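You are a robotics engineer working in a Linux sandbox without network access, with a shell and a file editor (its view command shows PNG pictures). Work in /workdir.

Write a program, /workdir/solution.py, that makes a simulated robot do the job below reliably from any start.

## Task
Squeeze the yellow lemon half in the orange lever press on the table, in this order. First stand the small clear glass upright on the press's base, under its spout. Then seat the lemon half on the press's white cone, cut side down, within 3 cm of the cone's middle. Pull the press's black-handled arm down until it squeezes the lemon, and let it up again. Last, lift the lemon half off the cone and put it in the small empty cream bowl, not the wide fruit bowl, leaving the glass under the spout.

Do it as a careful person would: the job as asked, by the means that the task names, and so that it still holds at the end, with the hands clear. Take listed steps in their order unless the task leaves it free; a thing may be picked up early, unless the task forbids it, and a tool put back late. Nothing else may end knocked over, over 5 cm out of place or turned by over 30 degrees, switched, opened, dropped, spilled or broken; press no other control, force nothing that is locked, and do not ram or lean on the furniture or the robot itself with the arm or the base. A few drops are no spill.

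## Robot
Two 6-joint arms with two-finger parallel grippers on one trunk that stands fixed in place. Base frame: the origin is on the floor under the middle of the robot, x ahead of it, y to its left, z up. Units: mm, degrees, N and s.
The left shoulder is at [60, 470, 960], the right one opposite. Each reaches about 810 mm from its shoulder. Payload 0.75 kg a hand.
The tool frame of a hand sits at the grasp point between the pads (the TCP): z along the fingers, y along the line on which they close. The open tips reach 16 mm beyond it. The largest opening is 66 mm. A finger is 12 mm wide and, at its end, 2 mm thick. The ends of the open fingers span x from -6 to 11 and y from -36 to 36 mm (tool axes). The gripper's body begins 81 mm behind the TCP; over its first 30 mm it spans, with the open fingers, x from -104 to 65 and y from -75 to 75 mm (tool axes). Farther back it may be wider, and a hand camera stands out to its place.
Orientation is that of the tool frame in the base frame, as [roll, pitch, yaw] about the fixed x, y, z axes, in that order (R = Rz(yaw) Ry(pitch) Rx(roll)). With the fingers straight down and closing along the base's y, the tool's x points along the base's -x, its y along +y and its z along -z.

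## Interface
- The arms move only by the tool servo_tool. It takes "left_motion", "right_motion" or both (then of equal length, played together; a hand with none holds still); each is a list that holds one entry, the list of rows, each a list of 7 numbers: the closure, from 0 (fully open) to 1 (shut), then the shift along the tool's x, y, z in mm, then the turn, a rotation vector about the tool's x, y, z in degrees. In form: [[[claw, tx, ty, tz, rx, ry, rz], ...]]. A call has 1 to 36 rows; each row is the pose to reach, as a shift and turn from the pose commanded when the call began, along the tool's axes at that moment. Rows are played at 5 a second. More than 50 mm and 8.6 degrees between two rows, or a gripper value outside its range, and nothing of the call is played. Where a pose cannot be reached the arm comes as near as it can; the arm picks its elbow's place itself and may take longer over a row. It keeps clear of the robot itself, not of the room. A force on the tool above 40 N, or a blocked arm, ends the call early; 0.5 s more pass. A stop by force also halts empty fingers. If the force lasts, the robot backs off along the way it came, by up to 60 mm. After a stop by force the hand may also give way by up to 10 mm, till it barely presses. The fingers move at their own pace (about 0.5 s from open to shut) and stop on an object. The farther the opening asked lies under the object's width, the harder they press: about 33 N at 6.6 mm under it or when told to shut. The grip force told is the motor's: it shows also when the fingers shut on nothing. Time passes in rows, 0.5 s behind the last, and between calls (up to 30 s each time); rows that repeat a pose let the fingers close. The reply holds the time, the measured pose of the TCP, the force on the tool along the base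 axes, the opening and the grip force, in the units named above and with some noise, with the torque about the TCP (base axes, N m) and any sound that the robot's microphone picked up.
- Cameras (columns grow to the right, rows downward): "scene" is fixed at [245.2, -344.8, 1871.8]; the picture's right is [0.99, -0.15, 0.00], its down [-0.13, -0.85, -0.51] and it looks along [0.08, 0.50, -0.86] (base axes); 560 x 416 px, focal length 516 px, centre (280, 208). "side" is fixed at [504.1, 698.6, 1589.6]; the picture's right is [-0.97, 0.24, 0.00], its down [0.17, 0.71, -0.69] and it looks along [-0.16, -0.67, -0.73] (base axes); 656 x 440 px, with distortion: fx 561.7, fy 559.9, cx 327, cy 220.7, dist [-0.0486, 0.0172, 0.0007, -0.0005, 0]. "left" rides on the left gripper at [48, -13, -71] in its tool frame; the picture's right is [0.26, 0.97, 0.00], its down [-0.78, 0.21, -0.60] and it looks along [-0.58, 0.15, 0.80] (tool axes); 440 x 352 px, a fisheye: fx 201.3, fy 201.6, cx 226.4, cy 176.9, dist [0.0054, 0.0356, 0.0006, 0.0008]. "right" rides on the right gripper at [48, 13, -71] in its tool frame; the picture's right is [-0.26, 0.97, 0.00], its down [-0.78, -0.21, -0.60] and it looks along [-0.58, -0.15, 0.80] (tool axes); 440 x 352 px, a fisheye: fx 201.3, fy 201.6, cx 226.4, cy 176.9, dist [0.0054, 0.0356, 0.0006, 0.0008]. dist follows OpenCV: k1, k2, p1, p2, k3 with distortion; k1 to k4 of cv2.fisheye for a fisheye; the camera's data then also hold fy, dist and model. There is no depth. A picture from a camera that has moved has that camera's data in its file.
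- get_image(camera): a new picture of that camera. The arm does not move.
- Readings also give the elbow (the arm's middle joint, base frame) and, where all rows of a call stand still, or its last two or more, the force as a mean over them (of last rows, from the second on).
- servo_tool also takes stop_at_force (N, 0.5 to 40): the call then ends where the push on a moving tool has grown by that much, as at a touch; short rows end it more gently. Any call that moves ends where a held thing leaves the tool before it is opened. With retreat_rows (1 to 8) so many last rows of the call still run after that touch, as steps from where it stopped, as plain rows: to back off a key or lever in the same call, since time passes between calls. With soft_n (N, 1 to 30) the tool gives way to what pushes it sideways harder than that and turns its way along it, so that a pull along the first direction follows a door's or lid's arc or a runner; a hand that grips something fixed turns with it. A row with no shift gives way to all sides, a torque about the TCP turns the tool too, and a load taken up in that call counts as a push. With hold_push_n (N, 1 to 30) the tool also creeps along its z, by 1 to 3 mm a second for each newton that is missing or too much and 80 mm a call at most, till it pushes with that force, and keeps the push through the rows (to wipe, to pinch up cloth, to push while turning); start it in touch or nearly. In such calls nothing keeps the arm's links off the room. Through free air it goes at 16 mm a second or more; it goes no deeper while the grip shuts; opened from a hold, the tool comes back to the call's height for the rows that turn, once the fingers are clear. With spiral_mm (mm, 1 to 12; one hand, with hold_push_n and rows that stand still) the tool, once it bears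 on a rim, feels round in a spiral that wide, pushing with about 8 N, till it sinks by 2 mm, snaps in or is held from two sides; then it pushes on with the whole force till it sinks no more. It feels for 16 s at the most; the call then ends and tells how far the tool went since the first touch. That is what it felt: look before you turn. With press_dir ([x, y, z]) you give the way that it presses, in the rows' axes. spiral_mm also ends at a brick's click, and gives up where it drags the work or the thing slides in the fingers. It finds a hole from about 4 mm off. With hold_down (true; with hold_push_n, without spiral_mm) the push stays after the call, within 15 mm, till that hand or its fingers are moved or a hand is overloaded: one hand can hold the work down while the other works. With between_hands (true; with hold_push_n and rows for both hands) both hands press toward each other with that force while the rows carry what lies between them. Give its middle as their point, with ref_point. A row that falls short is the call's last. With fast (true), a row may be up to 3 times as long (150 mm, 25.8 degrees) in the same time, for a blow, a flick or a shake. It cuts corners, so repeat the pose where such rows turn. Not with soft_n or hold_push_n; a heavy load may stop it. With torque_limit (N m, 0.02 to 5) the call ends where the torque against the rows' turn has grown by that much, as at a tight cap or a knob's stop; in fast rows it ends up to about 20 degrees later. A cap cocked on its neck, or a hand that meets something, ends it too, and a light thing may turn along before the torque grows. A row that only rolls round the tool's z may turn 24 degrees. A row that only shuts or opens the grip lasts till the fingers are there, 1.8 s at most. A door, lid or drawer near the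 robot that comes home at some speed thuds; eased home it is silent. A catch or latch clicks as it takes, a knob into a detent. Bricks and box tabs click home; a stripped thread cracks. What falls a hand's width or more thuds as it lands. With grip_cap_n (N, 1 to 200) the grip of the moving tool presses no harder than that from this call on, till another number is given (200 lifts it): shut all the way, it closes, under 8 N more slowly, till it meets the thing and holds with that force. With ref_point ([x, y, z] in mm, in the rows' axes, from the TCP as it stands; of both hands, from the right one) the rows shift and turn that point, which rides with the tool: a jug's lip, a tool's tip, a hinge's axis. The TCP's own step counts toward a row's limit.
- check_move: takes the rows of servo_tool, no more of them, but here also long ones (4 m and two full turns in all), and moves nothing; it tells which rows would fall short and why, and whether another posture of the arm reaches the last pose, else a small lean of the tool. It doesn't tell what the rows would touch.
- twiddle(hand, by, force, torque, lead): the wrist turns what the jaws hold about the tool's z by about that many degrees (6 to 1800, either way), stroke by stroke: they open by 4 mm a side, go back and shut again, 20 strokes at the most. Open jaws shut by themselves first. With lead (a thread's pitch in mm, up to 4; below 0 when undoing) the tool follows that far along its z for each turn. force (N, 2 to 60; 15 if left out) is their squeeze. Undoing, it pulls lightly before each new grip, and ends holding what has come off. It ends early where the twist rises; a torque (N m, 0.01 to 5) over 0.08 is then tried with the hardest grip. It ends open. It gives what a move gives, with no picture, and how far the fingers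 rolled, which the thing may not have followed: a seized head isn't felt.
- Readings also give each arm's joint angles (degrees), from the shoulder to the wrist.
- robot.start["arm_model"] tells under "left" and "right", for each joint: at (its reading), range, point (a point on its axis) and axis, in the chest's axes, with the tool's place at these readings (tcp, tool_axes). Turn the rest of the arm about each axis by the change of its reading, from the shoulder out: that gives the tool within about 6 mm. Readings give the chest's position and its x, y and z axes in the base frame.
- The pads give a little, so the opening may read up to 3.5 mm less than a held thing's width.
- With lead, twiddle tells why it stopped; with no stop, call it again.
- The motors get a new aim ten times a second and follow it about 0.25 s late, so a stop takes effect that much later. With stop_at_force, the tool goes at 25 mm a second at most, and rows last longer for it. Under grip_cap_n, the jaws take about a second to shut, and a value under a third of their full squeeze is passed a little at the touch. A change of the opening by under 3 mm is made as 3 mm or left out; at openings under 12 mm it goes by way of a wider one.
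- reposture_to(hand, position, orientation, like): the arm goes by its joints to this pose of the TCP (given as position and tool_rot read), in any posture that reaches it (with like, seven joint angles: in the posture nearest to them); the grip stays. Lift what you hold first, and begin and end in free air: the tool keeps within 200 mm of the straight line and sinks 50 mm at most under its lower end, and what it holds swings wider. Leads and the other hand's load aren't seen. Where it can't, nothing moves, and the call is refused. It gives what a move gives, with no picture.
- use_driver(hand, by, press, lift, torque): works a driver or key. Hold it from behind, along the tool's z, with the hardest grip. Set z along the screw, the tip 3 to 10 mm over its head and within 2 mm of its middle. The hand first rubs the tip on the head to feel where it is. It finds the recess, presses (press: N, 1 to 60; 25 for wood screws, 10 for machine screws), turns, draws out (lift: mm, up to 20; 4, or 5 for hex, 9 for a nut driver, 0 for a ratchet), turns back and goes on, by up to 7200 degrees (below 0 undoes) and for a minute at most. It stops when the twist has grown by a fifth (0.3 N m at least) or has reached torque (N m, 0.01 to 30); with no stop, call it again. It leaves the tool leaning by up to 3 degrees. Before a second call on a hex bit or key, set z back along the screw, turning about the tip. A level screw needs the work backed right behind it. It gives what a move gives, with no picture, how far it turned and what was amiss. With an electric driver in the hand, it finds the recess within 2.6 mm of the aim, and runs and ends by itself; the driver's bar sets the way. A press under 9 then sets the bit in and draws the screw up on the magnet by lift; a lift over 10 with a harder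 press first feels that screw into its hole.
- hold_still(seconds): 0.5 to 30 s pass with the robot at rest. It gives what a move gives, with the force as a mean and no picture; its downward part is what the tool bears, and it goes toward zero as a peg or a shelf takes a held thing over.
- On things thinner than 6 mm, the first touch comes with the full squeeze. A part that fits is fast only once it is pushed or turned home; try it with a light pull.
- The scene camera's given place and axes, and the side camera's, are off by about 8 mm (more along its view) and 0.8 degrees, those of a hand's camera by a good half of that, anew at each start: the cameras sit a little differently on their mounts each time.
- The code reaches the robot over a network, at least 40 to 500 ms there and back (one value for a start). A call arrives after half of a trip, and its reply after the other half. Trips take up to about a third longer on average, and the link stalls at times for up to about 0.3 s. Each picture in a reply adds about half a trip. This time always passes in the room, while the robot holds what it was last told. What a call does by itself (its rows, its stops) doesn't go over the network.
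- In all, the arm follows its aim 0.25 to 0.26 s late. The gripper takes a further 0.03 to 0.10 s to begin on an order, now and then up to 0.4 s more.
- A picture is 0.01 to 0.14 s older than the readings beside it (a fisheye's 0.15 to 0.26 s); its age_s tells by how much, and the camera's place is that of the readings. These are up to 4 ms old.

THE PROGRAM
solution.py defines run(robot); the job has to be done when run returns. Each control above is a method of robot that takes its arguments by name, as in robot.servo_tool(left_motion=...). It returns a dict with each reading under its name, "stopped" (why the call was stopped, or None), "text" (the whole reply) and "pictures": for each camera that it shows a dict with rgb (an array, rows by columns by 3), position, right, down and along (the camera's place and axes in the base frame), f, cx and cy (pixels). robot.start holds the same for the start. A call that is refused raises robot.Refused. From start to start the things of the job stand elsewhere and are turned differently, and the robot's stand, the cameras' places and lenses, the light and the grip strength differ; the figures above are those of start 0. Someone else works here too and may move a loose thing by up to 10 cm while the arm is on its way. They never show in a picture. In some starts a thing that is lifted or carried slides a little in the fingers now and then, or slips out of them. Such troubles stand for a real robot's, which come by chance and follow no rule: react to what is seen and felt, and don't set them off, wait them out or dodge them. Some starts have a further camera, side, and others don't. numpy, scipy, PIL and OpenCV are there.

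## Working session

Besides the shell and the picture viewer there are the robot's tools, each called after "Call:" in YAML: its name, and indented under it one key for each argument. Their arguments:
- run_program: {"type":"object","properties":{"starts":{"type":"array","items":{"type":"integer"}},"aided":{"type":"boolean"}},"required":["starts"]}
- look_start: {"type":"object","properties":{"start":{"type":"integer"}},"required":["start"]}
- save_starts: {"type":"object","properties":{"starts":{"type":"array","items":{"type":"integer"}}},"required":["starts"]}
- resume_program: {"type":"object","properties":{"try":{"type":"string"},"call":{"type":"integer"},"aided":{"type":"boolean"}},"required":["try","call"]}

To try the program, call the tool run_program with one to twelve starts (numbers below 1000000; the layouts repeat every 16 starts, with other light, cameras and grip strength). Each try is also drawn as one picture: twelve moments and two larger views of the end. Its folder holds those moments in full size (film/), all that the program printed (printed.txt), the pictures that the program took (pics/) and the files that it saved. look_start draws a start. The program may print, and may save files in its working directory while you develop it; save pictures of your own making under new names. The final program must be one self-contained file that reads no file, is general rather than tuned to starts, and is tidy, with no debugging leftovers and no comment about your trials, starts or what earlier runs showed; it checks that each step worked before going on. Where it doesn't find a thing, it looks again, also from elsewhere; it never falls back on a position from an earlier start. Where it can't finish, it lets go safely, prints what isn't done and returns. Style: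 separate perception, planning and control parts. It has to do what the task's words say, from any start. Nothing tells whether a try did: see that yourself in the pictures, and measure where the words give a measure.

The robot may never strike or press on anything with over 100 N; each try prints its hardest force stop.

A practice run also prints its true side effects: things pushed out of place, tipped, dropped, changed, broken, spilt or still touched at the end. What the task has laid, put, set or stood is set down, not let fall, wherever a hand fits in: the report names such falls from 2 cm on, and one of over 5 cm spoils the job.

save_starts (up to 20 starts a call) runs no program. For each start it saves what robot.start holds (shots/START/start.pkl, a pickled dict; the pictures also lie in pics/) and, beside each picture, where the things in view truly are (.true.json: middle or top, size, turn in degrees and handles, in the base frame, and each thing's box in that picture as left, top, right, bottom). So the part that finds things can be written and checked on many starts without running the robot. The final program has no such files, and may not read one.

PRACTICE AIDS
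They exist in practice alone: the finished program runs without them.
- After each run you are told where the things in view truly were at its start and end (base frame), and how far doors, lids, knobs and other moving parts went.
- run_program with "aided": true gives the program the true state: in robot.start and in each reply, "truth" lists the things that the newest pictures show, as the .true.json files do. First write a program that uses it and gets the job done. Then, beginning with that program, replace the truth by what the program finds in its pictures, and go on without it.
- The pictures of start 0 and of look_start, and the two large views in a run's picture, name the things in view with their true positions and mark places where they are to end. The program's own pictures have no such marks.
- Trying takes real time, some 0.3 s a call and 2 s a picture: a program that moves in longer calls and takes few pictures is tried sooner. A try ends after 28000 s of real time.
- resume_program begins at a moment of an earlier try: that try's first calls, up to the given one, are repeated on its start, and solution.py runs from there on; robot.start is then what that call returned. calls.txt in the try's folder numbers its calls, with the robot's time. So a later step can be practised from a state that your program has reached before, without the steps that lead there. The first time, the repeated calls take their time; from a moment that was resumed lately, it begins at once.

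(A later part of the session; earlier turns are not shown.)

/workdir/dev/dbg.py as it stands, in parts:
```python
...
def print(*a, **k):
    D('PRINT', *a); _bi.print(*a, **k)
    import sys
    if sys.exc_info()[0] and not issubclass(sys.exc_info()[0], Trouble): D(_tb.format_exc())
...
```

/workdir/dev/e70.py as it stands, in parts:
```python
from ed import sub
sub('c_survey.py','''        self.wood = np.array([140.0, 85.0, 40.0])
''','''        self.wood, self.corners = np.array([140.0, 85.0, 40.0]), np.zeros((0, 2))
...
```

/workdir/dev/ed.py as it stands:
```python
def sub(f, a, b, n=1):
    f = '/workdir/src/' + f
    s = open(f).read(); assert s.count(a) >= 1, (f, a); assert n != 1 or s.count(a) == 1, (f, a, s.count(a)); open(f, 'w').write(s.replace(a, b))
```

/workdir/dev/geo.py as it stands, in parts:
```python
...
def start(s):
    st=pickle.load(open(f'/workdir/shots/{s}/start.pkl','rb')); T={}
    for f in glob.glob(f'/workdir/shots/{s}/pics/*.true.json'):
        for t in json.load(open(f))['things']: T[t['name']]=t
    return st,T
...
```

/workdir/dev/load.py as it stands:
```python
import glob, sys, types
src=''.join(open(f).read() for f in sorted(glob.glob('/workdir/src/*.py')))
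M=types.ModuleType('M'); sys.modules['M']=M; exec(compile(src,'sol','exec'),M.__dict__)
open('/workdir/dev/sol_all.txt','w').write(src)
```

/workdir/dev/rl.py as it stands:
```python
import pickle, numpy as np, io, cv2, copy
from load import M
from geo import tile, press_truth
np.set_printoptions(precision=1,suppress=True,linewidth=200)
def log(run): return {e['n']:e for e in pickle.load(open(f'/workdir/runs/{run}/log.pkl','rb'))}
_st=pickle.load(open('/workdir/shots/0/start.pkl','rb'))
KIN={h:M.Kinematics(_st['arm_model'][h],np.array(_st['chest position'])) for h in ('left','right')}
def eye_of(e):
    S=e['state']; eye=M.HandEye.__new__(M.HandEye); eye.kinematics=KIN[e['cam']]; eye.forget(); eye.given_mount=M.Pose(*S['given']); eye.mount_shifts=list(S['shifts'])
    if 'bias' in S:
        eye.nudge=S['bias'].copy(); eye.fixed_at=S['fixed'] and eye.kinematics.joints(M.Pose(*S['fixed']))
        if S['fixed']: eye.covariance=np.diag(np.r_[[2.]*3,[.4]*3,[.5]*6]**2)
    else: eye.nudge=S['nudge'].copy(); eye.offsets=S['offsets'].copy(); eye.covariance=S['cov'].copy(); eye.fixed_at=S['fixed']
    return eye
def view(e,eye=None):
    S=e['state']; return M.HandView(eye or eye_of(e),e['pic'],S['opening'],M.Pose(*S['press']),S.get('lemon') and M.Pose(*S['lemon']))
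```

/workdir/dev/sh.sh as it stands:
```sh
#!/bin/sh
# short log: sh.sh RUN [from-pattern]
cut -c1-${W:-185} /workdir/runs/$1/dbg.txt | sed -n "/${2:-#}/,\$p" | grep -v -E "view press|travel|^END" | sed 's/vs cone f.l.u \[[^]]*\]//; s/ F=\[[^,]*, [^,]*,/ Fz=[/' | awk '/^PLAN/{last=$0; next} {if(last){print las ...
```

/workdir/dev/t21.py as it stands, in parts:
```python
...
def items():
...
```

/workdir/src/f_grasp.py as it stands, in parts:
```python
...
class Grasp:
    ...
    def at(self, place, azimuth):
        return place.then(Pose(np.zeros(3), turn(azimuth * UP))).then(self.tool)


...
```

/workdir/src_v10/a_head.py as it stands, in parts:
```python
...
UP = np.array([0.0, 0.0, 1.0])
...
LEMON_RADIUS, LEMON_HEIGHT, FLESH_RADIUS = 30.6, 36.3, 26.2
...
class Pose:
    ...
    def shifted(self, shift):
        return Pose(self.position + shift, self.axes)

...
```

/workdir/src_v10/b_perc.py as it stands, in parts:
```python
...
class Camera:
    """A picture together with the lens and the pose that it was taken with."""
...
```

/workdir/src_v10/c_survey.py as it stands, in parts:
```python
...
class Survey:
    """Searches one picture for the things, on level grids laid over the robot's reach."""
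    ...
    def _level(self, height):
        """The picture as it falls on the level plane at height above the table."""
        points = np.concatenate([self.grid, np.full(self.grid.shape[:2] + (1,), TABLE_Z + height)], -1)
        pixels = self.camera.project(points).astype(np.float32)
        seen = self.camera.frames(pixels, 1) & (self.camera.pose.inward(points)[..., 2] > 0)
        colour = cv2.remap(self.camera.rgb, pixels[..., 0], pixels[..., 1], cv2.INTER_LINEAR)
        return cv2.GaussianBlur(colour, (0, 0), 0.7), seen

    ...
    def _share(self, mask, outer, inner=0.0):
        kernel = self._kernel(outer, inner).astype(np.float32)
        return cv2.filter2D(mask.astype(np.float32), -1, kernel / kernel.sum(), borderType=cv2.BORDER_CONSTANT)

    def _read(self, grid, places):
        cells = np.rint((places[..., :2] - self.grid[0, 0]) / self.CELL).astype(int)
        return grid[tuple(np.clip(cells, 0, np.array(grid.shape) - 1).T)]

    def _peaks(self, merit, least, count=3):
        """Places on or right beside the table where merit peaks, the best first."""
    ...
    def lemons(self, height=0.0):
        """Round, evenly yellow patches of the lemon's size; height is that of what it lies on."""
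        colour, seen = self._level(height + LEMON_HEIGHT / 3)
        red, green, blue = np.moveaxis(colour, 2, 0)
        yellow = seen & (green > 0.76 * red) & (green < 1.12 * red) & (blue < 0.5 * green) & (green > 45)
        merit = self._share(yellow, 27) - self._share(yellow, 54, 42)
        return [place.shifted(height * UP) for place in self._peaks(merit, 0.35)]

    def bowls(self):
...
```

```bash
cd /workdir/dev && cat > t84.py <<'EOF'
import pickle, numpy as np, cv2, glob, json, sys
from load import M
from rl import log, eye_of
np.set_printoptions(precision=2,suppress=True,linewidth=200)
def lemons(self, height, PALE, W):
    merits=[]
    for level, paleness in ((M.LEMON_HEIGHT / 3, 0.5), (M.LEMON_HEIGHT - 3, PALE)):
        colour, seen = self._level(height + level)
        red, green, blue = np.moveaxis(colour, 2, 0)
        yellow = seen & (green > 0.76 * red) & (green < 1.12 * red) & (blue < paleness * green) & (green > 45)
        merits.append(self._share(yellow, 27) - self._share(yellow, 54, 42))
    merit=np.maximum(merits[0], W*merits[1])
    return [(p, float(self._read(merit,p.position))) for p in self._peaks(merit, 0.35)]
sets=[]
for s in pickle.load(open('over.pkl','rb')):
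    if s['truth']['centre'][2]<700: continue
    cam=M.Camera(s['pic'])
    if s['pose']: cam=cam.at(M.Pose(*s['pose']))
    sets.append(('over',f"{s['run']} {s['n']} {s['cam']}",M.Survey(cam),np.array(s['truth']['centre'])))
for d in sorted(glob.glob('/workdir/shots/*'))[:60]:
    st=pickle.load(open(d+'/start.pkl','rb'))
    T={t['name']:t for t in json.load(open(d+'/pics/000_scene.true.json'))['things']}
    if 'lemon half' not in T: continue
    for c in ('scene','side'):
        if c in st['pictures']: sets.append(('dome',f'{d[15:]} {c}',M.Survey(M.Camera(st['pictures'][c])),np.array(T['lemon half']['centre'])))
for PALE,W in ((0.7,0),(0.62,0.8),(0.68,0.8),(0.74,0.8),(0.68,0.7),(0.68,0.9)):
    R={'over':[], 'dome':[]}; extra={'over':0,'dome':0}; miss=[]
    for kind,name,sv,c in sets:
        ls=lemons(sv,0.0,PALE,W); d=[np.linalg.norm(l.position[:2]-c[:2]) for l,_ in ls]
        if d and d[0]<45: R[kind].append(d[0])
        else: miss.append(name)
        extra[kind]+=sum(x>60 for x in d)
    print(PALE,W,{k:(len(v),round(np.mean(v),1),round(np.max(v))) for k,v in R.items()},extra,[m.replace('_start',':') for m in miss])
EOF
time OMP_NUM_THREADS=1 python3 t84.py
```

```text
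0.7 0 {'over': (48, np.float64(19.6), 42), 'dome': (119, np.float64(13.1), 37)} {'over': np.int64(3), 'dome': np.int64(1)} ['035:4006 70 left', '035:4006 72 left', '035:4006 74 left', '035:4006 128 right', '035:4006 130 right', '036:437 114 left', '036:437 116 scene', '036:437 117 side', '036:437 119 left', '036:437 121 left', '036:437 126 right', '036:437 128 right', '036:437 130 right', '036:442 47 scene', '036:445 41 left', '036:445 148 left', '150 side']
0.62 0.8 {'over': (56, np.float64(20.1), 38), 'dome': (119, np.float64(13.1), 37)} {'over': np.int64(23), 'dome': np.int64(66)} ['035:4006 70 left', '035:4006 72 left', '035:4006 74 left', '035:4006 128 right', '035:4006 130 right', '036:437 121 left', '036:437 130 right', '036:442 47 scene', '150 side']
0.68 0.8 {'over': (55, np.float64(20.5), 37), 'dome': (115, np.float64(13.0), 37)} {'over': np.int64(82), 'dome': np.int64(213)} ['035:4006 70 left', '035:4006 72 left', '035:4006 74 left', '035:4006 128 right', '035:4006 130 right', '036:435 139 left', '036:437 130 right', '036:442 45 left', '036:442 47 scene', '11 side', '124 side', '128 side', '148 side', '150 side']
0.74 0.8 {'over': (52, np.float64(19.7), 37), 'dome': (113, np.float64(13.0), 37)} {'over': np.int64(127), 'dome': np.int64(240)} ['035:4006 70 left', '035:4006 72 left', '035:4006 74 left', '035:4006 128 right', '035:4006 130 right', '036:437 128 right', '036:437 130 right', '036:442 45 left', '036:442 47 scene', '036:445 203 left', '036:447 158 left', '036:447 160 left', '11 side', '115 side', '124 side', '128 side', '130 side', '148 side', '150 side']
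0.68 0.7 {'over': (55, np.float64(20.6), 37), 'dome': (117, np.float64(13.1), 37)} {'over': np.int64(74), 'dome': np.int64(194)} ['035:4006 70 left', '035:4006 72 left', '035:4006 74 left', '035:4006 128 right', '035:4006 130 right', '036:435 139 left', '036:437 130 right', '036:442 45 left', '036:442 47 scene', '11 side', '148 side', '150 side']
0.68 0.9 {'over': (55, np.float64(19.9), 37), 'dome': (112, np.float64(13.3), 37)} {'over': np.int64(93), 'dome': np.int64(230)} ['035:4006 70 left', '035:4006 72 left', '035:4006 74 left', '035:4006 128 right', '035:4006 130 right', '036:435 139 left', '036:437 130 right', '036:442 45 left', '036:442 47 scene', '108 side', '11 side', '124 side', '128 side', '132 side', '148 side', '15 side', '150 side']
real	2m12.065s
user	1m54.437s
sys	0m21.793s
```

```bash
cd /workdir/dev && python3 - <<'EOF'
s=open('t84.py').read()
s=s.replace("for level, paleness in ((M.LEMON_HEIGHT / 3, 0.5), (M.LEMON_HEIGHT - 3, PALE)):","for level, paleness in ((M.LEMON_HEIGHT / 3, 0), (M.LEMON_HEIGHT - 3, PALE)):")
s=s.replace("(blue < paleness * green) & (green > 45)","((blue < 0.5 * green) if not paleness else (red+blue < (2-paleness)*green)&(green>self.wood[1])) & (green > 45)")
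s=s.replace("((0.7,0),(0.62,0.8),(0.68,0.8),(0.74,0.8),(0.68,0.7),(0.68,0.9))","((0.22,0.8),(0.27,0.8),(0.32,0.8),(0.37,0.8))")
s=s.replace("[:60]","[:40]")
open('t84.py','w').write(s)
EOF
time OMP_NUM_THREADS=1 python3 t84.py
```

```text
0.22 0.8 {'over': (56, np.float64(19.7), 37), 'dome': (77, np.float64(13.4), 28)} {'over': np.int64(56), 'dome': np.int64(78)} ['035:4006 70 left', '035:4006 72 left', '035:4006 74 left', '035:4006 128 right', '035:4006 130 right', '036:437 130 right', '036:442 45 left', '036:442 47 scene', '11 side', '124 side', '128 side']
0.27 0.8 {'over': (56, np.float64(19.8), 38), 'dome': (78, np.float64(13.4), 28)} {'over': np.int64(30), 'dome': np.int64(65)} ['035:4006 70 left', '035:4006 72 left', '035:4006 74 left', '035:4006 128 right', '035:4006 130 right', '036:437 130 right', '036:442 45 left', '036:442 47 scene', '11 side', '124 side']
0.32 0.8 {'over': (57, np.float64(20.1), 38), 'dome': (80, np.float64(13.6), 28)} {'over': np.int64(11), 'dome': np.int64(27)} ['035:4006 70 left', '035:4006 72 left', '035:4006 74 left', '035:4006 128 right', '035:4006 130 right', '036:437 130 right', '036:442 47 scene']
0.37 0.8 {'over': (56, np.float64(19.8), 38), 'dome': (80, np.float64(13.6), 28)} {'over': np.int64(3), 'dome': np.int64(3)} ['035:4006 70 left', '035:4006 72 left', '035:4006 74 left', '035:4006 128 right', '035:4006 130 right', '036:437 121 left', '036:437 130 right', '036:442 47 scene']
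real	1m5.095s
user	0m56.059s
sys	0m11.074s
```

```bash
cd /workdir/dev && cat > e_c12a.py <<'EOF'
from ed import sub
sub('c_survey.py', '''        colour, seen = self._level(height + LEMON_HEIGHT / 3)
        red, green, blue = np.moveaxis(colour, 2, 0)
        yellow = seen & (green > 0.76 * red) & (green < 1.12 * red) & (blue < 0.5 * green) & (green > 45)
        merit = self._share(yellow, 27) - self._share(yellow, 54, 42)
        return [place.shifted(height * UP) for place in self._peaks(merit, 0.35)]
''', '''        def patches(level, is_yellow):
            colour, seen = self._level(height + level)
            red, green, blue = np.moveaxis(colour, 2, 0)
            yellow = seen & (green > 0.76 * red) & (green < 1.12 * red) & is_yellow(red, green, blue)
            return self._share(yellow, 27) - self._share(yellow, 54, 42)
        rind = patches(LEMON_HEIGHT / 3, lambda red, green, blue: (blue < 0.5 * green) & (green > 45))
        cut = patches(LEMON_HEIGHT - 3, lambda red, green, blue: (red + blue < 1.65 * green) & (green > self.wood[1]))
        return [place.shifted(height * UP) for place in self._peaks(np.maximum(rind, 0.8 * cut), 0.35)]
''')
EOF
python3 e_c12a.py; cd ..; dev/sh.sh 036_start445 SABOTAGE | grep -v "^  #.*open_to" | head -170
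```

```text
SABOTAGE [486. 430. 879.]
PRINT seat_lemon: sabotage
  #37 t=83.4 l _free_hands.grip r6 p=[504.0, 442.2, 882.0] Fz=[ 5.3] w=0.0 gf=5.9  
STEP find_again lemon
     lemon_pose x1 0/55 None | true [488.0, 479.0, 763.0] tilt 168
     lemon_pose x24 0/55 None | true [488.0, 479.0, 763.0] tilt 168
  #43 picture scene
STEP seat_lemon
PLAN plan_lemon_pick 0.94 tilt 56 y 0 az -105
     locate lemon 35/56 shift=[ -6.4 -36.9   1.1] -> None | true [488.0, 479.0, 763.0] tilt 168
     lemon_pose x1 97/115 held [23.   0.4 80.1] lean f/l [12.  -3.8]  | true [488.0, 479.0, 763.0] tilt 168 err [2.6 1.2 1.2]
PRINT seat_lemon: the lemon lies otherwise than planned
STEP seat_lemon
STEP _shift_lemon
PLAN plan_lemon_pick 0.72 tilt -122 y 0 az -65
     locate lemon 28/56 shift=[ 4.2 15.8 -1.4] -> None | true [488.0, 479.0, 763.0] tilt 168
     lemon_pose x1 85/87 held [ 12.8   0.2 106.2] lean f/l [-10.9   1.3]  | true [488.0, 479.0, 763.0] tilt 168 err [1.9 0.4 1. ]
  #51 t=134.2 l _come_near.move r7 p=[480.0, 445.8, 804.9] Fz=[ 6.3] w=66.0 gf=0.0  
     lemon_pose x1 45/53 held [-7.5 -1.2 38.6] lean f/l [-10.9   1.4]  | true [488.0, 479.0, 763.0] tilt 168 err [2.3 1.2 1. ]
  #53 t=136.4 l take_lemon.move r7 p=[493.6, 472.1, 782.0] Fz=[ 6.0] w=66.0 gf=0.1  
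  #54 t=138.5 l take_lemon.grip r6 p=[494.4, 472.8, 781.6] Fz=[ 6.4] w=55.4 gf=17.0  
  #55 t=141.0 l take_lemon.move r7 p=[488.5, 463.5, 813.4] Fz=[ -7.8] w=55.6 gf=18.6  
     lemon_pose x1 24/45 None | true [485.0, 475.0, 791.0] tilt 171
     lemon_pose x1 27/45 held [-2.3  1.1  4.4] lean f/l [-21.2   4.8]  | true [485.0, 475.0, 791.0] tilt 171 err [-2.3 -4.7  1.7]
PLAN plan_lemon_lay 0.87 tilt -42 y -1 az 71
     lemon_pose x1 34/45 held [-2.3  0.7  3.5] lean f/l [-67.7   1.3]  | true [478.0, 565.0, 864.0] tilt 100 err [4.3 3.9 6.3]
  #59 t=148.1 l lay_lemon.move r3 p=[483.1, 583.4, 841.0] Fz=[ 3.9] w=55.4 gf=18.8  
  #60 t=150.8 l lay_lemon.move r11 p=[479.4, 582.7, 775.6] Fz=[ 5.3] w=55.4 gf=18.6  
  #61 t=152.6 l lay_lemon.grip r6 p=[479.7, 582.9, 772.8] Fz=[ 2.1] w=57.2 gf=5.0  
  #62 t=155.9 l lay_lemon.move r14 p=[488.8, 612.1, 759.8] Fz=[ 5.1] w=56.4 gf=3.8  
  #63 t=156.6 l lay_lemon.relax r1 p=[488.6, 612.2, 760.4] Fz=[ 0.3] w=56.7 gf=3.4  
  #65 t=161.1 l lay_lemon.move r12 p=[479.8, 583.4, 859.8] Fz=[ -8.5] w=66.0 gf=0.0  
     locate lemon 55/55 shift=[12.6 43.2  0.9] -> [474.7 593.2 745. ] | true [492.0, 612.0, 763.0] tilt 0 err [2.6 2.4 0. ]
STEP seat_lemon
PLAN plan_lemon_pick 0.94 tilt 56 y 0 az -85
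     locate lemon 55/55 shift=[ 0.6 -1.3  0.2] -> [475.3 591.9 745. ] | true [492.0, 612.0, 763.0] tilt 0 err [3.2 1.1 0. ]
  #70 t=175.5 l _come_near.move r6 p=[485.0, 638.5, 791.1] Fz=[ 5.1] w=66.0 gf=0.1  
     locate lemon 49/54 shift=[-1.  -0.7 -1.4] -> [474.3 591.2 745. ] | true [492.0, 612.0, 763.0] tilt 0 err [2.3 0.5 0. ]
  #72 t=178.0 l take_lemon.move r7 p=[487.3, 616.1, 757.1] Fz=[ 4.8] w=66.0 gf=0.1  
  #73 t=180.1 l take_lemon.grip r6 p=[486.9, 615.7, 756.6] Fz=[ 6.8] w=58.5 gf=17.8  
  #74 t=182.8 l take_lemon.move r7 p=[486.6, 625.9, 788.0] Fz=[ 2.2] w=25.0 gf=1.2 STOP stopped in row 7 (left hand): the held thing left the tool; the commanded pose is now t
PRINT seat_lemon: the left arm was stopped: stopped in row 7 (left hand): the held thing left the tool; the commanded pose is now the measured one
  #75 t=184.6 l _free_hands.grip r6 p=[488.0, 623.7, 790.2] Fz=[ 4.2] w=0.0 gf=12.9  
STEP find_again lemon
     lemon_pose x1 0/55 None | true [492.0, 621.0, 763.0] tilt 0
     lemon_pose x24 0/55 None | true [492.0, 621.0, 763.0] tilt 0
  #80 picture scene
STEP seat_lemon
PLAN plan_lemon_pick 0.94 tilt 56 y 0 az -85
     locate lemon 55/55 shift=[-3.   8.  -0.5] -> [474.  602.9 745. ] | true [492.0, 621.0, 763.0] tilt 0 err [2.  3.2 0. ]
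  #83 t=208.5 l _come_near.move r6 p=[485.6, 656.5, 791.4] Fz=[ 5.2] w=66.0 gf=0.1  
     locate lemon 52/54 shift=[-0.4  0.3 -0.8] -> [473.5 603.3 745. ] | true [492.0, 621.0, 763.0] tilt 0 err [1.5 3.5 0. ]
  #85 t=211.3 l take_lemon.move r8 p=[486.8, 627.6, 757.6] Fz=[ 4.6] w=66.0 gf=0.1  
  #86 t=213.3 l take_lemon.grip r6 p=[486.5, 626.9, 756.6] Fz=[ 5.4] w=57.5 gf=17.9  
  #87 t=215.2 l take_lemon.move r7 p=[486.3, 633.9, 781.5] Fz=[ -9.3] w=57.5 gf=17.8  
     lemon_pose x1 45/49 held [ 7.9  0.1 17. ] lean f/l [-1.2 -0.5]  | true [492.0, 628.0, 788.0] tilt 1 err [ 1.4  2.1 -0.2]
PLAN plan_lemon_seat 0.94 tilt 55 y -0 az -60
     lemon_pose x1 47/49 held [ 8.6  0.2 17.7] lean f/l [ 0.7 -1.6]  | true [502.0, 215.0, 988.0] tilt 2 err [0.4 0.1 0.3]
  #91 t=224.1 l seat_lemon.move r8 p=[528.2, 155.3, 954.2] Fz=[ 0.8] w=56.4 gf=17.6  
     lemon_pose x1 47/49 held [ 8.3  0.2 17.9] lean f/l [ 0.9 -0. ]  | true [536.0, 152.0, 957.0] tilt 1 err [0.2 0.2 0.1]
     cone_top 54/57 f/l/u [ 0.  0. -0.] 
  #93 t=227.1 l _balance_lemon.ease_to r10 p=[534.9, 153.7, 951.0] Fz=[ 1.5] w=56.4 gf=17.6  
     lemon_pose x1 46/49 held [ 8.5  0.2 17.8] lean f/l [ 0.1 -0.4]  | true [543.0, 151.0, 954.0] tilt 0 err [ 0.4 -0.4  0.2]
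     cone_top 55/58 f/l/u [0. 0. 0.] 
  #95 t=230.1 l _balance_lemon.ease_to r10 p=[531.2, 153.8, 951.5] Fz=[ 1.7] w=56.4 gf=18.1  
     lemon_pose x1 47/49 held [ 8.4  0.2 17.9] lean f/l [-0.  -0.1]  | true [539.0, 151.0, 954.0] tilt 0 err [ 0.9 -0.2  0.3]
     cone_top 54/57 f/l/u [0. 0. 0.] 
  #97 t=233.1 l _balance_lemon.ease_to r10 p=[530.9, 153.0, 949.5] Fz=[ 1.5] w=56.4 gf=17.7  
     lemon_pose x1 46/48 held [ 8.5  0.2 17.8] lean f/l [0.7 0.1]  | true [539.0, 150.0, 952.0] tilt 1 err [ 0.5 -0.   0.8]
     cone_top 54/57 f/l/u [ 0.1  0.  -0.1] 
  #99 t=234.9 l _balance_lemon.nod r3 p=[530.9, 152.7, 948.7] Fz=[ 3.9] w=56.4 gf=18.4  
     lemon_pose x1 45/48 held [ 8.7  0.1 17.7] lean f/l [0.7 0.1]  | true [539.0, 150.0, 951.0] tilt 1 err [ 0.2 -0.3  0.4]
     cone_top 53/57 f/l/u [0.  0.1 0.1] 
  #101 t=236.1 l seat_lemon.relax r1 p=[530.3, 152.7, 948.4] Fz=[ -3.5] w=56.4 gf=18.2  
  #103 t=240.0 l seat_lemon.nod r8 p=[530.5, 152.3, 964.9] Fz=[ -7.1] w=66.0 gf=0.0  
  #104 t=242.2 l seat_lemon.move r8 p=[495.1, 210.1, 998.0] Fz=[ -4.5] w=66.0 gf=0.0  
     lemon_pose x1 55/56 held [ 13.6   2.6 100.5] lean f/l [-0.1  0.5]  | true [538.0, 149.0, 951.0] tilt 0 err [-0.   0.8  0. ]
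STEP squeeze_lemon
STEP keep_glass_under_spout
STEP find_again glass
     locate glass 58/75 shift=[ 1.1 -0.3 -0.4] -> [405.8 128.3 760.5] | true [422.0, 152.0, 806.0] tilt 0 err [ 2.1 -2.3 -0.5]
PLAN plan_lever 0.97 tilt 0 y -6 az 0
     lemon_pose x1 47/52 held [-206.1  101.8  142.3] lean f/l [ 0.5 -0.5]  | true [538.0, 149.0, 951.0] tilt 0 err [1.3 1.3 1.3]
  #111 t=257.9 l pull_lever.move r8 p=[559.5, 140.7, 1166.6] Fz=[ -6.0] w=66.0 gf=0.0  
  #113 t=262.6 l pull_lever.grip r6 p=[558.8, 138.4, 1164.7] Fz=[ -0.2] w=20.0 gf=13.3  
STEP _stroke
  #114 t=266.2 l _stroke.swing r15 p=[422.5, 136.8, 1037.1] Fz=[ 7.8] w=20.0 gf=12.6  
  #115 t=267.3 l _stroke.swing r3 p=[420.2, 136.6, 1030.2] Fz=[ 9.0] w=20.0 gf=12.9  
  #116 t=268.5 l _stroke.swing r3 p=[417.8, 136.3, 1022.9] Fz=[ 7.6] w=20.0 gf=13.4  
  #117 t=269.6 l _stroke.swing r3 p=[416.4, 135.8, 1016.7] Fz=[ 8.9] w=20.0 gf=12.6  
  #118 t=270.8 l _stroke.swing r3 p=[415.4, 135.7, 1012.0] Fz=[ 11.2] w=20.0 gf=12.9  
  #119 t=271.9 l _stroke.swing r3 p=[414.2, 135.5, 1006.6] Fz=[ 12.1] w=20.0 gf=13.3  
  #120 t=273.1 l _stroke.swing r3 p=[414.2, 135.1, 1004.0] Fz=[ 15.2] w=20.3 gf=13.2  
  #121 t=274.2 l _stroke.swing r3 p=[414.0, 134.6, 1003.3] Fz=[ 18.9] w=21.1 gf=16.5  
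  #122 t=276.1 l _stroke.swing r7 p=[421.3, 136.1, 1031.8] Fz=[ -2.8] w=20.0 gf=12.7  
  #123 t=279.9 l _stroke.swing r16 p=[559.0, 137.8, 1163.8] Fz=[ -4.5] w=20.0 gf=12.6  
  #125 t=284.2 l pull_lever.move r6 p=[550.8, 196.6, 1189.4] Fz=[ 4.9] w=66.0 gf=0.0  
     lemon_pose x1 49/51 held [-209.5   90.9  136.9] lean f/l [ 0.3 -0.1]  | true [538.0, 149.0, 951.0] tilt 0 err [1.2 1.2 1.6]
STEP bowl_lemon
PLAN plan_lemon_pick 0.85 tilt 40 y 0 az 0
     lemon_pose x1 54/55 held [-18.4  -7.7  90.8] lean f/l [0.3 0.2]  | true [538.0, 149.0, 951.0] tilt 0 err [-0.3  0.4  0.1]
  #130 t=298.8 l _come_near.move r6 p=[528.7, 144.7, 978.2] Fz=[ 0.3] w=66.0 gf=0.2  
     lemon_pose x1 53/54 held [17.9 -2.2 38.1] lean f/l [0.1 0.5]  | true [538.0, 149.0, 951.0] tilt 0 err [-0.4  0.6  0.3]
  #132 t=301.9 l _straddle_lemon.ease_to r10 p=[536.3, 145.3, 966.3] Fz=[ -1.4] w=66.0 gf=0.0  
     lemon_pose x1 52/53 held [17.8 -2.4 24. ] lean f/l [0.2 0. ]  | true [538.0, 149.0, 951.0] tilt 0 err [-0.2  0.3  0.1]
  #134 t=305.1 l _straddle_lemon.ease_to r10 p=[536.2, 142.9, 966.8] Fz=[ 3.4] w=66.0 gf=0.1  
     lemon_pose x1 52/53 held [17.1 -0.4 24. ] lean f/l [-0.2  0.1]  | true [538.0, 149.0, 951.0] tilt 0 err [-0.3  0.3  0.4]
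  #136 t=307.9 l _straddle_lemon.nod r8 p=[535.2, 143.3, 948.2] Fz=[ -0.9] w=66.0 gf=0.1  
  #137 t=309.8 l take_lemon.grip r6 p=[536.0, 144.1, 948.2] Fz=[ 2.0] w=59.0 gf=17.6  
  #138 t=311.8 l take_lemon.move r7 p=[525.9, 144.0, 971.6] Fz=[ -2.5] w=59.0 gf=17.7  
     lemon_pose x1 45/48 held [ 4.5  0.1 10.8] lean f/l [-0. -1.]  | true [529.0, 150.0, 974.0] tilt 1 err [-0.4  0.5 -0.1]
PLAN plan_lemon_lay 0.77 tilt 0 y -0 az -12
SABOTAGE [414. -50. 846.]
PRINT bowl_lemon: sabotage
  #144 t=331.3 l _free_hands.grip r6 p=[432.3, -34.7, 844.4] Fz=[ 6.4] w=0.0 gf=0.0  
STEP find_again lemon
     lemon_pose x1 0/55 None | true [390.0, -7.0, 763.0] tilt 180
     lemon_pose x24 0/55 None | true [390.0, -7.0, 763.0] tilt 180
  #150 picture scene
STEP bowl_lemon
PLAN plan_lemon_pick 0.89 tilt 28 y 0 az -35
     locate lemon 36/54 shift=[ 6.9 -8.   0.2] -> None | true [390.0, -7.0, 763.0] tilt 180
     lemon_pose x1 106/115 held [ -4.2 -12.9  81.9] lean f/l [ 0.5 -0.3]  | true [390.0, -7.0, 763.0] tilt 180 err [1.7 2.5 0.7]
PRINT bowl_lemon: the lemon lies otherwise than planned
STEP bowl_lemon
PLAN plan_lemon_pick 1.00 tilt -164 y 0 az 65
     locate lemon 46/55 shift=[  3.4 -11.    0.3] -> [377.3 -36.9 745. ] | true [390.0, -7.0, 763.0] tilt 180 err [ 5.  -8.3  0. ]
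PRINT bowl_lemon: the lemon lies otherwise than planned
STEP bowl_lemon
PLAN plan_lemon_pick 0.89 tilt 28 y 0 az -40
     locate lemon 42/56 shift=[3.3 5.  5.7] -> None | true [390.0, -7.0, 763.0] tilt 180
     lemon_pose x1 104/115 held [-7.2  2.9 77.9] lean f/l [ 0.3 -0.2]  | true [390.0, -7.0, 763.0] tilt 180 err [ 0.3  2.  -0. ]
PRINT bowl_lemon: the lemon lies otherwise than planned
STEP bowl_lemon
PLAN plan_lemon_pick 1.00 tilt -164 y 0 az 75
     locate lemon 47/55 shift=[  3.3 -11.1   0. ] -> [375.8 -37.6 745. ] | true [390.0, -7.0, 763.0] tilt 180 err [ 3.5 -9.   0. ]
PRINT bowl_lemon: the lemon lies otherwise than planned
STEP bowl_lemon
PLAN plan_lemon_pick 0.89 tilt 28 y 0 az -40
     locate lemon 40/54 shift=[7.  4.9 4. ] -> [382.8 -32.7 745. ] | true [390.0, -7.0, 763.0] tilt 180 err [10.5 -4.1  0. ]
  #161 t=396.8 l _come_near.move r5 p=[383.9, -5.3, 807.7] Fz=[ 4.7] w=65.5 gf=0.0  
     locate lemon 29/54 shift=[-2.   0.6  2.3] -> None | true [390.0, -7.0, 763.0] tilt 180
  #163 t=398.8 l _still_there.move r6 p=[352.8, 16.5, 851.8] Fz=[ -6.4] w=65.5 gf=0.0  
     locate lemon 42/56 shift=[-3.2  1.3  2.3] -> None | true [390.0, -7.0, 763.0] tilt 180
     lemon_pose x1 104/115 held [-8.6 -2.1 80.9] lean f/l [ 0.3 -0.3]  | true [390.0, -7.0, 763.0] tilt 180 err [-0.1  2.4 -4.5]
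PRINT bowl_lemon: the lemon lies otherwise than planned
STEP bowl_lemon
PLAN plan_lemon_pick 1.00 tilt -164 y 0 az 85
     locate lemon 38/55 shift=[  1.4 -11.2  -1. ] -> [373.6 -37.3 745. ] | true [390.0, -7.0, 763.0] tilt 180 err [ 1.3 -8.7  0. ]
PRINT bowl_lemon: the lemon lies otherwise than planned
STEP bowl_lemon
PLAN plan_lemon_pick 0.89 tilt 28 y 0 az -40
     locate lemon 44/54 shift=[7.6 5.1 2.2] -> [381.2 -32.2 745. ] | true [390.0, -7.0, 763.0] tilt 180 err [ 8.9 -3.6  0. ]
  #169 t=419.8 l _come_near.move r6 p=[382.0, -4.9, 804.0] Fz=[ 4.8] w=65.5 gf=0.1  
     locate lemon 32/54 shift=[ 0.8 -0.4 -0.3] -> [382.  -32.6 745. ] | true [390.0, -7.0, 763.0] tilt 180 err [ 9.8 -4.1  0. ]
  #171 t=422.1 l take_lemon.move r7 p=[396.8, -19.7, 771.2] Fz=[ 6.3] w=65.5 gf=0.0  
  #172 t=424.2 l take_lemon.grip r6 p=[397.6, -21.5, 772.5] Fz=[ 4.9] w=53.6 gf=19.4  
  #173 t=426.1 l take_lemon.move r7 p=[388.8, -13.3, 799.7] Fz=[ -9.0] w=53.6 gf=18.8  
     lemon_pose x1 25/48 None | true [383.0, 3.0, 790.0] tilt 179
     lemon_pose x1 28/49 held [ 9.4 -1.   7.4] lean f/l [-7.   8.7]  | true [383.0, 3.0, 790.0] tilt 179 err [ 5.6 -0.9  8.1]
PLAN plan_lemon_lay -1.00
STEP _shift_lemon
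PLAN plan_lemon_lay 0.87 tilt 0 y -1 az -64
     lemon_pose x1 22/47 None | true [303.0, 27.0, 863.0] tilt 150
     lemon_pose x1 23/48 None | true [303.0, 27.0, 863.0] tilt 150
  #177 t=432.7 l lay_lemon.move r3 p=[310.0, 5.8, 834.5] Fz=[ 5.3] w=53.6 gf=17.5  
  #178 t=435.3 l lay_lemon.move r10 p=[313.2, 7.5, 772.1] Fz=[ 5.1] w=53.6 gf=16.9  
  #179 t=436.0 l lay_lemon.relax r1 p=[313.9, 7.9, 772.0] Fz=[ -0.8] w=53.6 gf=17.3  
  #181 t=439.9 l lay_lemon.move r10 p=[312.0, 7.4, 862.4] Fz=[ -8.2] w=65.5 gf=0.1  
     locate lemon 33/39 shift=[ 7.  19.8  0.3] -> [300.9  17.8 745. ] | true [311.0, 38.0, 763.0] tilt 168 err [7.8 1.6 0. ]
```

```bash
cd /workdir/dev && sed -n 140,345p ../src/b_perc.py
```

```text
def disc_outline(eye, count=96):
    """The white disc under the cone, in the press's frame: its far top edge and its near bottom edge."""
    disc = round_edge(DISC_RADIUS, DISC_TOP, count, WHITE)
    disc.points[facing(disc, eye) > 0, 2] = DISC_BOTTOM
    distance = np.hypot(eye[0], eye[1]) + 1e-6
    slope = (eye[2] - DISC_TOP) / distance
    disc.shown = (slope > 0.2) & ((disc.outwards @ eye > -0.3 * distance) | (slope > 0.7))
    return disc


def behind_press(points, eye):
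    """Which points (in the press's frame) its round body hides from eye."""
    ray = points[:, None] + np.linspace(0.01, 0.9, 40)[None, :, None] * (eye - points)[:, None]
    radius = np.interp(ray[..., 2], [14, 15, 125, 151, FUNNEL_TOP, FUNNEL_TOP + 1, CONE_TOP],
                       [0, 54, 54, 61, 71, 22, 0])
    return np.any(np.hypot(ray[..., 0], ray[..., 1]) < radius, 1)


def glass_outline(eye):
    """The flanks, the far rim and the pale inner floor, which shows better than the foot."""
    floor, rim = round_edge(GLASS_FLOOR_RADIUS, GLASS_FLOOR, 32, GREY), round_edge(GLASS_RIM, GLASS_HEIGHT, 28, GREY)
    rim.shown = facing(rim, eye) < 0.05
    flanks = cone_flanks((GLASS_FOOT - 1, 12.0), (GLASS_RIM - 1, GLASS_HEIGHT), eye, 14, GREY)
    return Outline.join(flanks + [floor, rim])


def lemon_outline(eye, squash=0.0, count=60):
    """Half an ellipsoid standing on its cut face; a grip narrows it by squash along its y."""
    size, eye = np.array([LEMON_RADIUS, LEMON_RADIUS - squash / 2, LEMON_HEIGHT - RIND_EDGE]), eye - RIND_EDGE * UP
    distance = np.linalg.norm(eye / size)
    toward = eye / size / distance
    across = unit(np.cross(toward, UP) + 1e-9)
    angles = np.arange(count)[:, None] * 2 * np.pi / count
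    radial = across * np.cos(angles) + np.cross(across, toward) * np.sin(angles)
    normals = toward / distance + np.sqrt(max(1 - distance ** -2, 0.0)) * radial
    dome = Outline(normals * size, np.cross(toward, radial), normals, np.full(count, YELLOW), normals[:, 2] > 0.05)
    cut = round_edge(1.0, 0.0, count, YELLOW)
    cut.points *= size
    flesh = round_edge(FLESH_RADIUS, -0.6, count // 2, WHITE)
    flesh.outwards *= -1
    flesh.shown[:] = unit(eye)[2] < -0.45
    if unit(eye)[2] < -0.25:        # the cut face shows, with its ring of pith
        cut.channels[:] = WHITE
    else:
        cut.shown = facing(cut, eye) > 0.08
        cut.outwards = np.tile(-UP, (count, 1)) if eye[2] < 30 else cut.outwards - UP
    return Outline.join([dome, cut, flesh]).placed(Pose(RIND_EDGE * UP))


def bowl_outline(eye):
    rim = round_edge(BOWL_RADIUS, BOWL_HEIGHT, 48, WHITE)
    rim.shown = facing(rim, eye) < 0.35
    return rim


def finger_outline(opening):
    """The edges of both fingertips in the tool's frame."""
    edges = []
    for sign in (-1, 1):
        mirror, gap = np.array([1.0, sign, 1.0]), np.array([0.0, opening / 2, 0.0])
        for start, end, count, outward in (([5.0, 0, 16], [-2.0, 0, 16], 5, [0, 0, 1]),
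                                           ([-4.0, 0, 13.6], [-6.2, 0, -8], 10, [-1, -1, 0]),
                                           ([7.5, 2.3, 12.9], [11.5, 19.5, -15], 12, [1, 1, 1])):
            edges.append(straight_edge((start + gap) * mirror, (end + gap) * mirror, count, outward * mirror, DARK))
    return Outline.join(edges)


def behind_fingers(points, eye, opening):
    """Which points (in the tool's frame) the fingers hide from eye."""
    length = np.linalg.norm(points - eye, axis=1)[:, None]
    steps = np.minimum(np.arange(20.0, 125.0, 3.0), length)
    x, y, z = np.moveaxis(eye + steps[..., None] * unit(points - eye)[:, None], -1, 0)
    back, out = TIP_REACH + 1.5 - z, np.abs(y) - opening / 2
    return np.any((back > 0) & (out > -1.5) & (out < np.minimum(3 + 0.62 * back, 40))
                  & (x > -6 - 0.15 * back) & (x < 9 + 0.2 * back), 1)


def behind_lemon(points, eye):
    """Which points (in the lemon's frame) it hides from eye, with a little to spare."""
    rays = unit(points - eye)
    along = (rays @ -eye)[:, None] + np.linspace(-36, 36, 19)
    spots = eye + np.minimum(along, np.linalg.norm(points - eye, axis=1)[:, None])[..., None] * rays[:, None]
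    size = np.array([LEMON_RADIUS, LEMON_RADIUS, LEMON_HEIGHT]) + 3
    return np.any((spots[..., 2] > -1) & (np.linalg.norm(spots / size, axis=-1) < 1), 1)


@dataclass
class Fit:
    values: np.ndarray          # the fitted unknowns
    covariance: np.ndarray
    shown: np.ndarray           # per sample: should be visible
    matched: np.ndarray         # per sample: lies on an edge of the picture
    score: float

    @property
    def share(self):
        return self.matched.sum() / max(self.shown.sum(), 1)

    def agrees(self, least, share):
        return self.matched.sum() >= least and self.share >= share


class EdgeFitter:
    """Finds the unknowns that lay a model's outline on the edges of a picture.

    scene(values) gives the camera and the outline; the unknowns are expected near zero, within spread.
    hidden(camera, outline) marks samples that other things cover.
    """

    def __init__(self, scene, spread, hidden=None):
        self.scene, self.prior, self.hidden = scene, np.asarray(spread, float), hidden

    def _linearise(self, values):
        camera, outline = self.scene(values)
        pixels = camera.project(outline.points)
        along = camera.project(outline.points + outline.tangents) - pixels
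        normals = unit(np.c_[-along[:, 1], along[:, 0]] + 1e-9)
        normals *= np.sign(np.sum(normals * (camera.project(outline.points + outline.outwards) - pixels), 1))[:, None]
        shown = outline.shown & camera.frames(pixels)
        if self.hidden is not None:
            shown &= ~self.hidden(camera, outline)
        slopes = []
        for step in 0.05 * np.eye(len(values)):
            moved_camera, moved_outline = self.scene(values + step)
            slopes.append((moved_camera.project(moved_outline.points) - pixels) / 0.05)
        return camera, outline.channels, pixels, normals, shown, np.stack(slopes, -1)

    def _guesses(self, count, tries):
        """The most promising, distinct starting values out of many drawn from the prior."""
        camera, channels, pixels, normals, shown, slopes = self._linearise(np.zeros(len(self.prior)))
        if shown.sum() < 6:
            return []
        channels, pixels, normals, slopes = channels[shown], pixels[shown], normals[shown], slopes[shown]
        down, right = np.gradient(gaussian_filter(camera.channels, (0, 2.2, 2.2)), axis=(1, 2))
        draws = np.random.default_rng(0).normal(size=(tries, len(self.prior)))
        draws *= np.sqrt(np.linspace(0, 1.5, tries))[:, None]
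        moves = np.einsum("nij,kj->kni", slopes, draws * self.prior)
        rows = np.clip(np.rint(pixels[:, 1] + moves[..., 1]).astype(int), 0, down.shape[1] - 1)
        columns = np.clip(np.rint(pixels[:, 0] + moves[..., 0]).astype(int), 0, down.shape[2] - 1)
        drop = -(right[channels, rows, columns] * normals[:, 0] + down[channels, rows, columns] * normals[:, 1])
        drop[(channels == GREY) & ~camera.lit[rows, columns]] = 0
        merit = np.clip(drop, -2, 6).sum(1) - np.sum(draws ** 2, 1)
        guesses = []
        while len(guesses) < count and np.isfinite(merit.max()):
            best = merit.argmax()
            guesses.append(draws[best] * self.prior)
            merit[np.abs(np.sum((moves - moves[best]) * normals, 2)).mean(1) < 2.5] = -np.inf
        return guesses

    @staticmethod
    def _edges(camera, channels, pixels, normals, reach, exact):
        """How far along its normal each sample finds an edge, and whether it finds one.

        A sample's own channel tells its edge from others; all colours together place it more exactly.
        """
        offsets = np.arange(-reach - 2, reach + 2.1, 0.5)
        line = pixels[:, None] + offsets[None, :, None] * normals[:, None]
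        sideways = np.c_[-normals[:, 1], normals[:, 0]][:, None]

        def fall(images, layers):
            layers = np.broadcast_to(layers, line.shape[:2])
            profile = np.mean([map_coordinates(images, [layers, spot[..., 1], spot[..., 0]], order=1, mode="nearest")
                               for spot in (line - 1.3 * sideways, line, line + 1.3 * sideways)], 0)
            return -2 * gaussian_filter1d(profile, 1.6, axis=1, order=1)
        if exact:
            drop = np.linalg.norm([fall(np.moveaxis(camera.rgb, 2, 0), k) for k in range(3)], axis=0)
        else:
            drop = fall(camera.channels, channels[:, None])
        peaks = (drop[:, 4:-4] >= drop[:, 3:-5]) & (drop[:, 4:-4] >= drop[:, 5:-3])
        nearness = np.exp(-0.5 * (offsets[4:-4] / reach) ** 2)
        best = np.argmax(peaks * np.sqrt(np.maximum(drop[:, 4:-4], 0)) * nearness, 1) + 4
        before, peak, after = (drop[np.arange(len(best)), best + k] for k in (-1, 0, 1))
        offset = offsets[best] + 0.5 * np.clip(0.5 * (before - after) / (before - 2 * peak + after - 1e-6), -1, 1)
        found = (peak > (8 if exact else 4)) & (peak >= before) & (peak >= after)
        inner = camera.look_up(camera.lit, pixels + (offset - 2)[:, None] * normals)
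        return offset, found & (inner | (channels == DARK))

    def refine(self, values, exact=False):
        for reach in (2.5, 2.0, 1.5) if exact else (7.0, 4.5, 3.0, 2.0, 2.0):
            camera, channels, pixels, normals, shown, slopes = self._linearise(values)
            offset, found = self._edges(camera, channels, pixels, normals, reach, exact)
            design = np.einsum("ni,nij->nj", normals, slopes)
            noise = np.where(channels == GREY, 2.0, 1.0)
            step = np.zeros(len(values))
            for _ in range(5):
                miss = (offset - design @ step) / noise
                weight = (shown & found) / (1 + (miss / (0.3 * reach)) ** 2) / noise ** 2
                information = design.T @ (weight[:, None] * design) + np.diag(self.prior ** -2)
                step = np.linalg.solve(information, design.T @ (weight * offset) - values / self.prior ** 2)
            values = values + step
        matched = shown & found & (np.abs(offset - design @ step) < 0.5 + 0.6 * noise)
        score = matched.sum() - 0.5 * (shown & ~matched).sum() - 0.5 * np.sum((values / self.prior) ** 2)
        return Fit(values, np.linalg.inv(information), shown, matched, score)

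    def solve(self, guesses=3, tries=2500):
        starts = [np.zeros(len(self.prior))] + self._guesses(guesses, tries)
        return max((self.refine(values) for values in starts), key=lambda fit: fit.score)


def outline_at(shape, pose, camera):
    """The outline of a shape that stands at pose, as the camera sees it."""
    return shape(pose.inward(camera.pose.position)).placed(pose)
```

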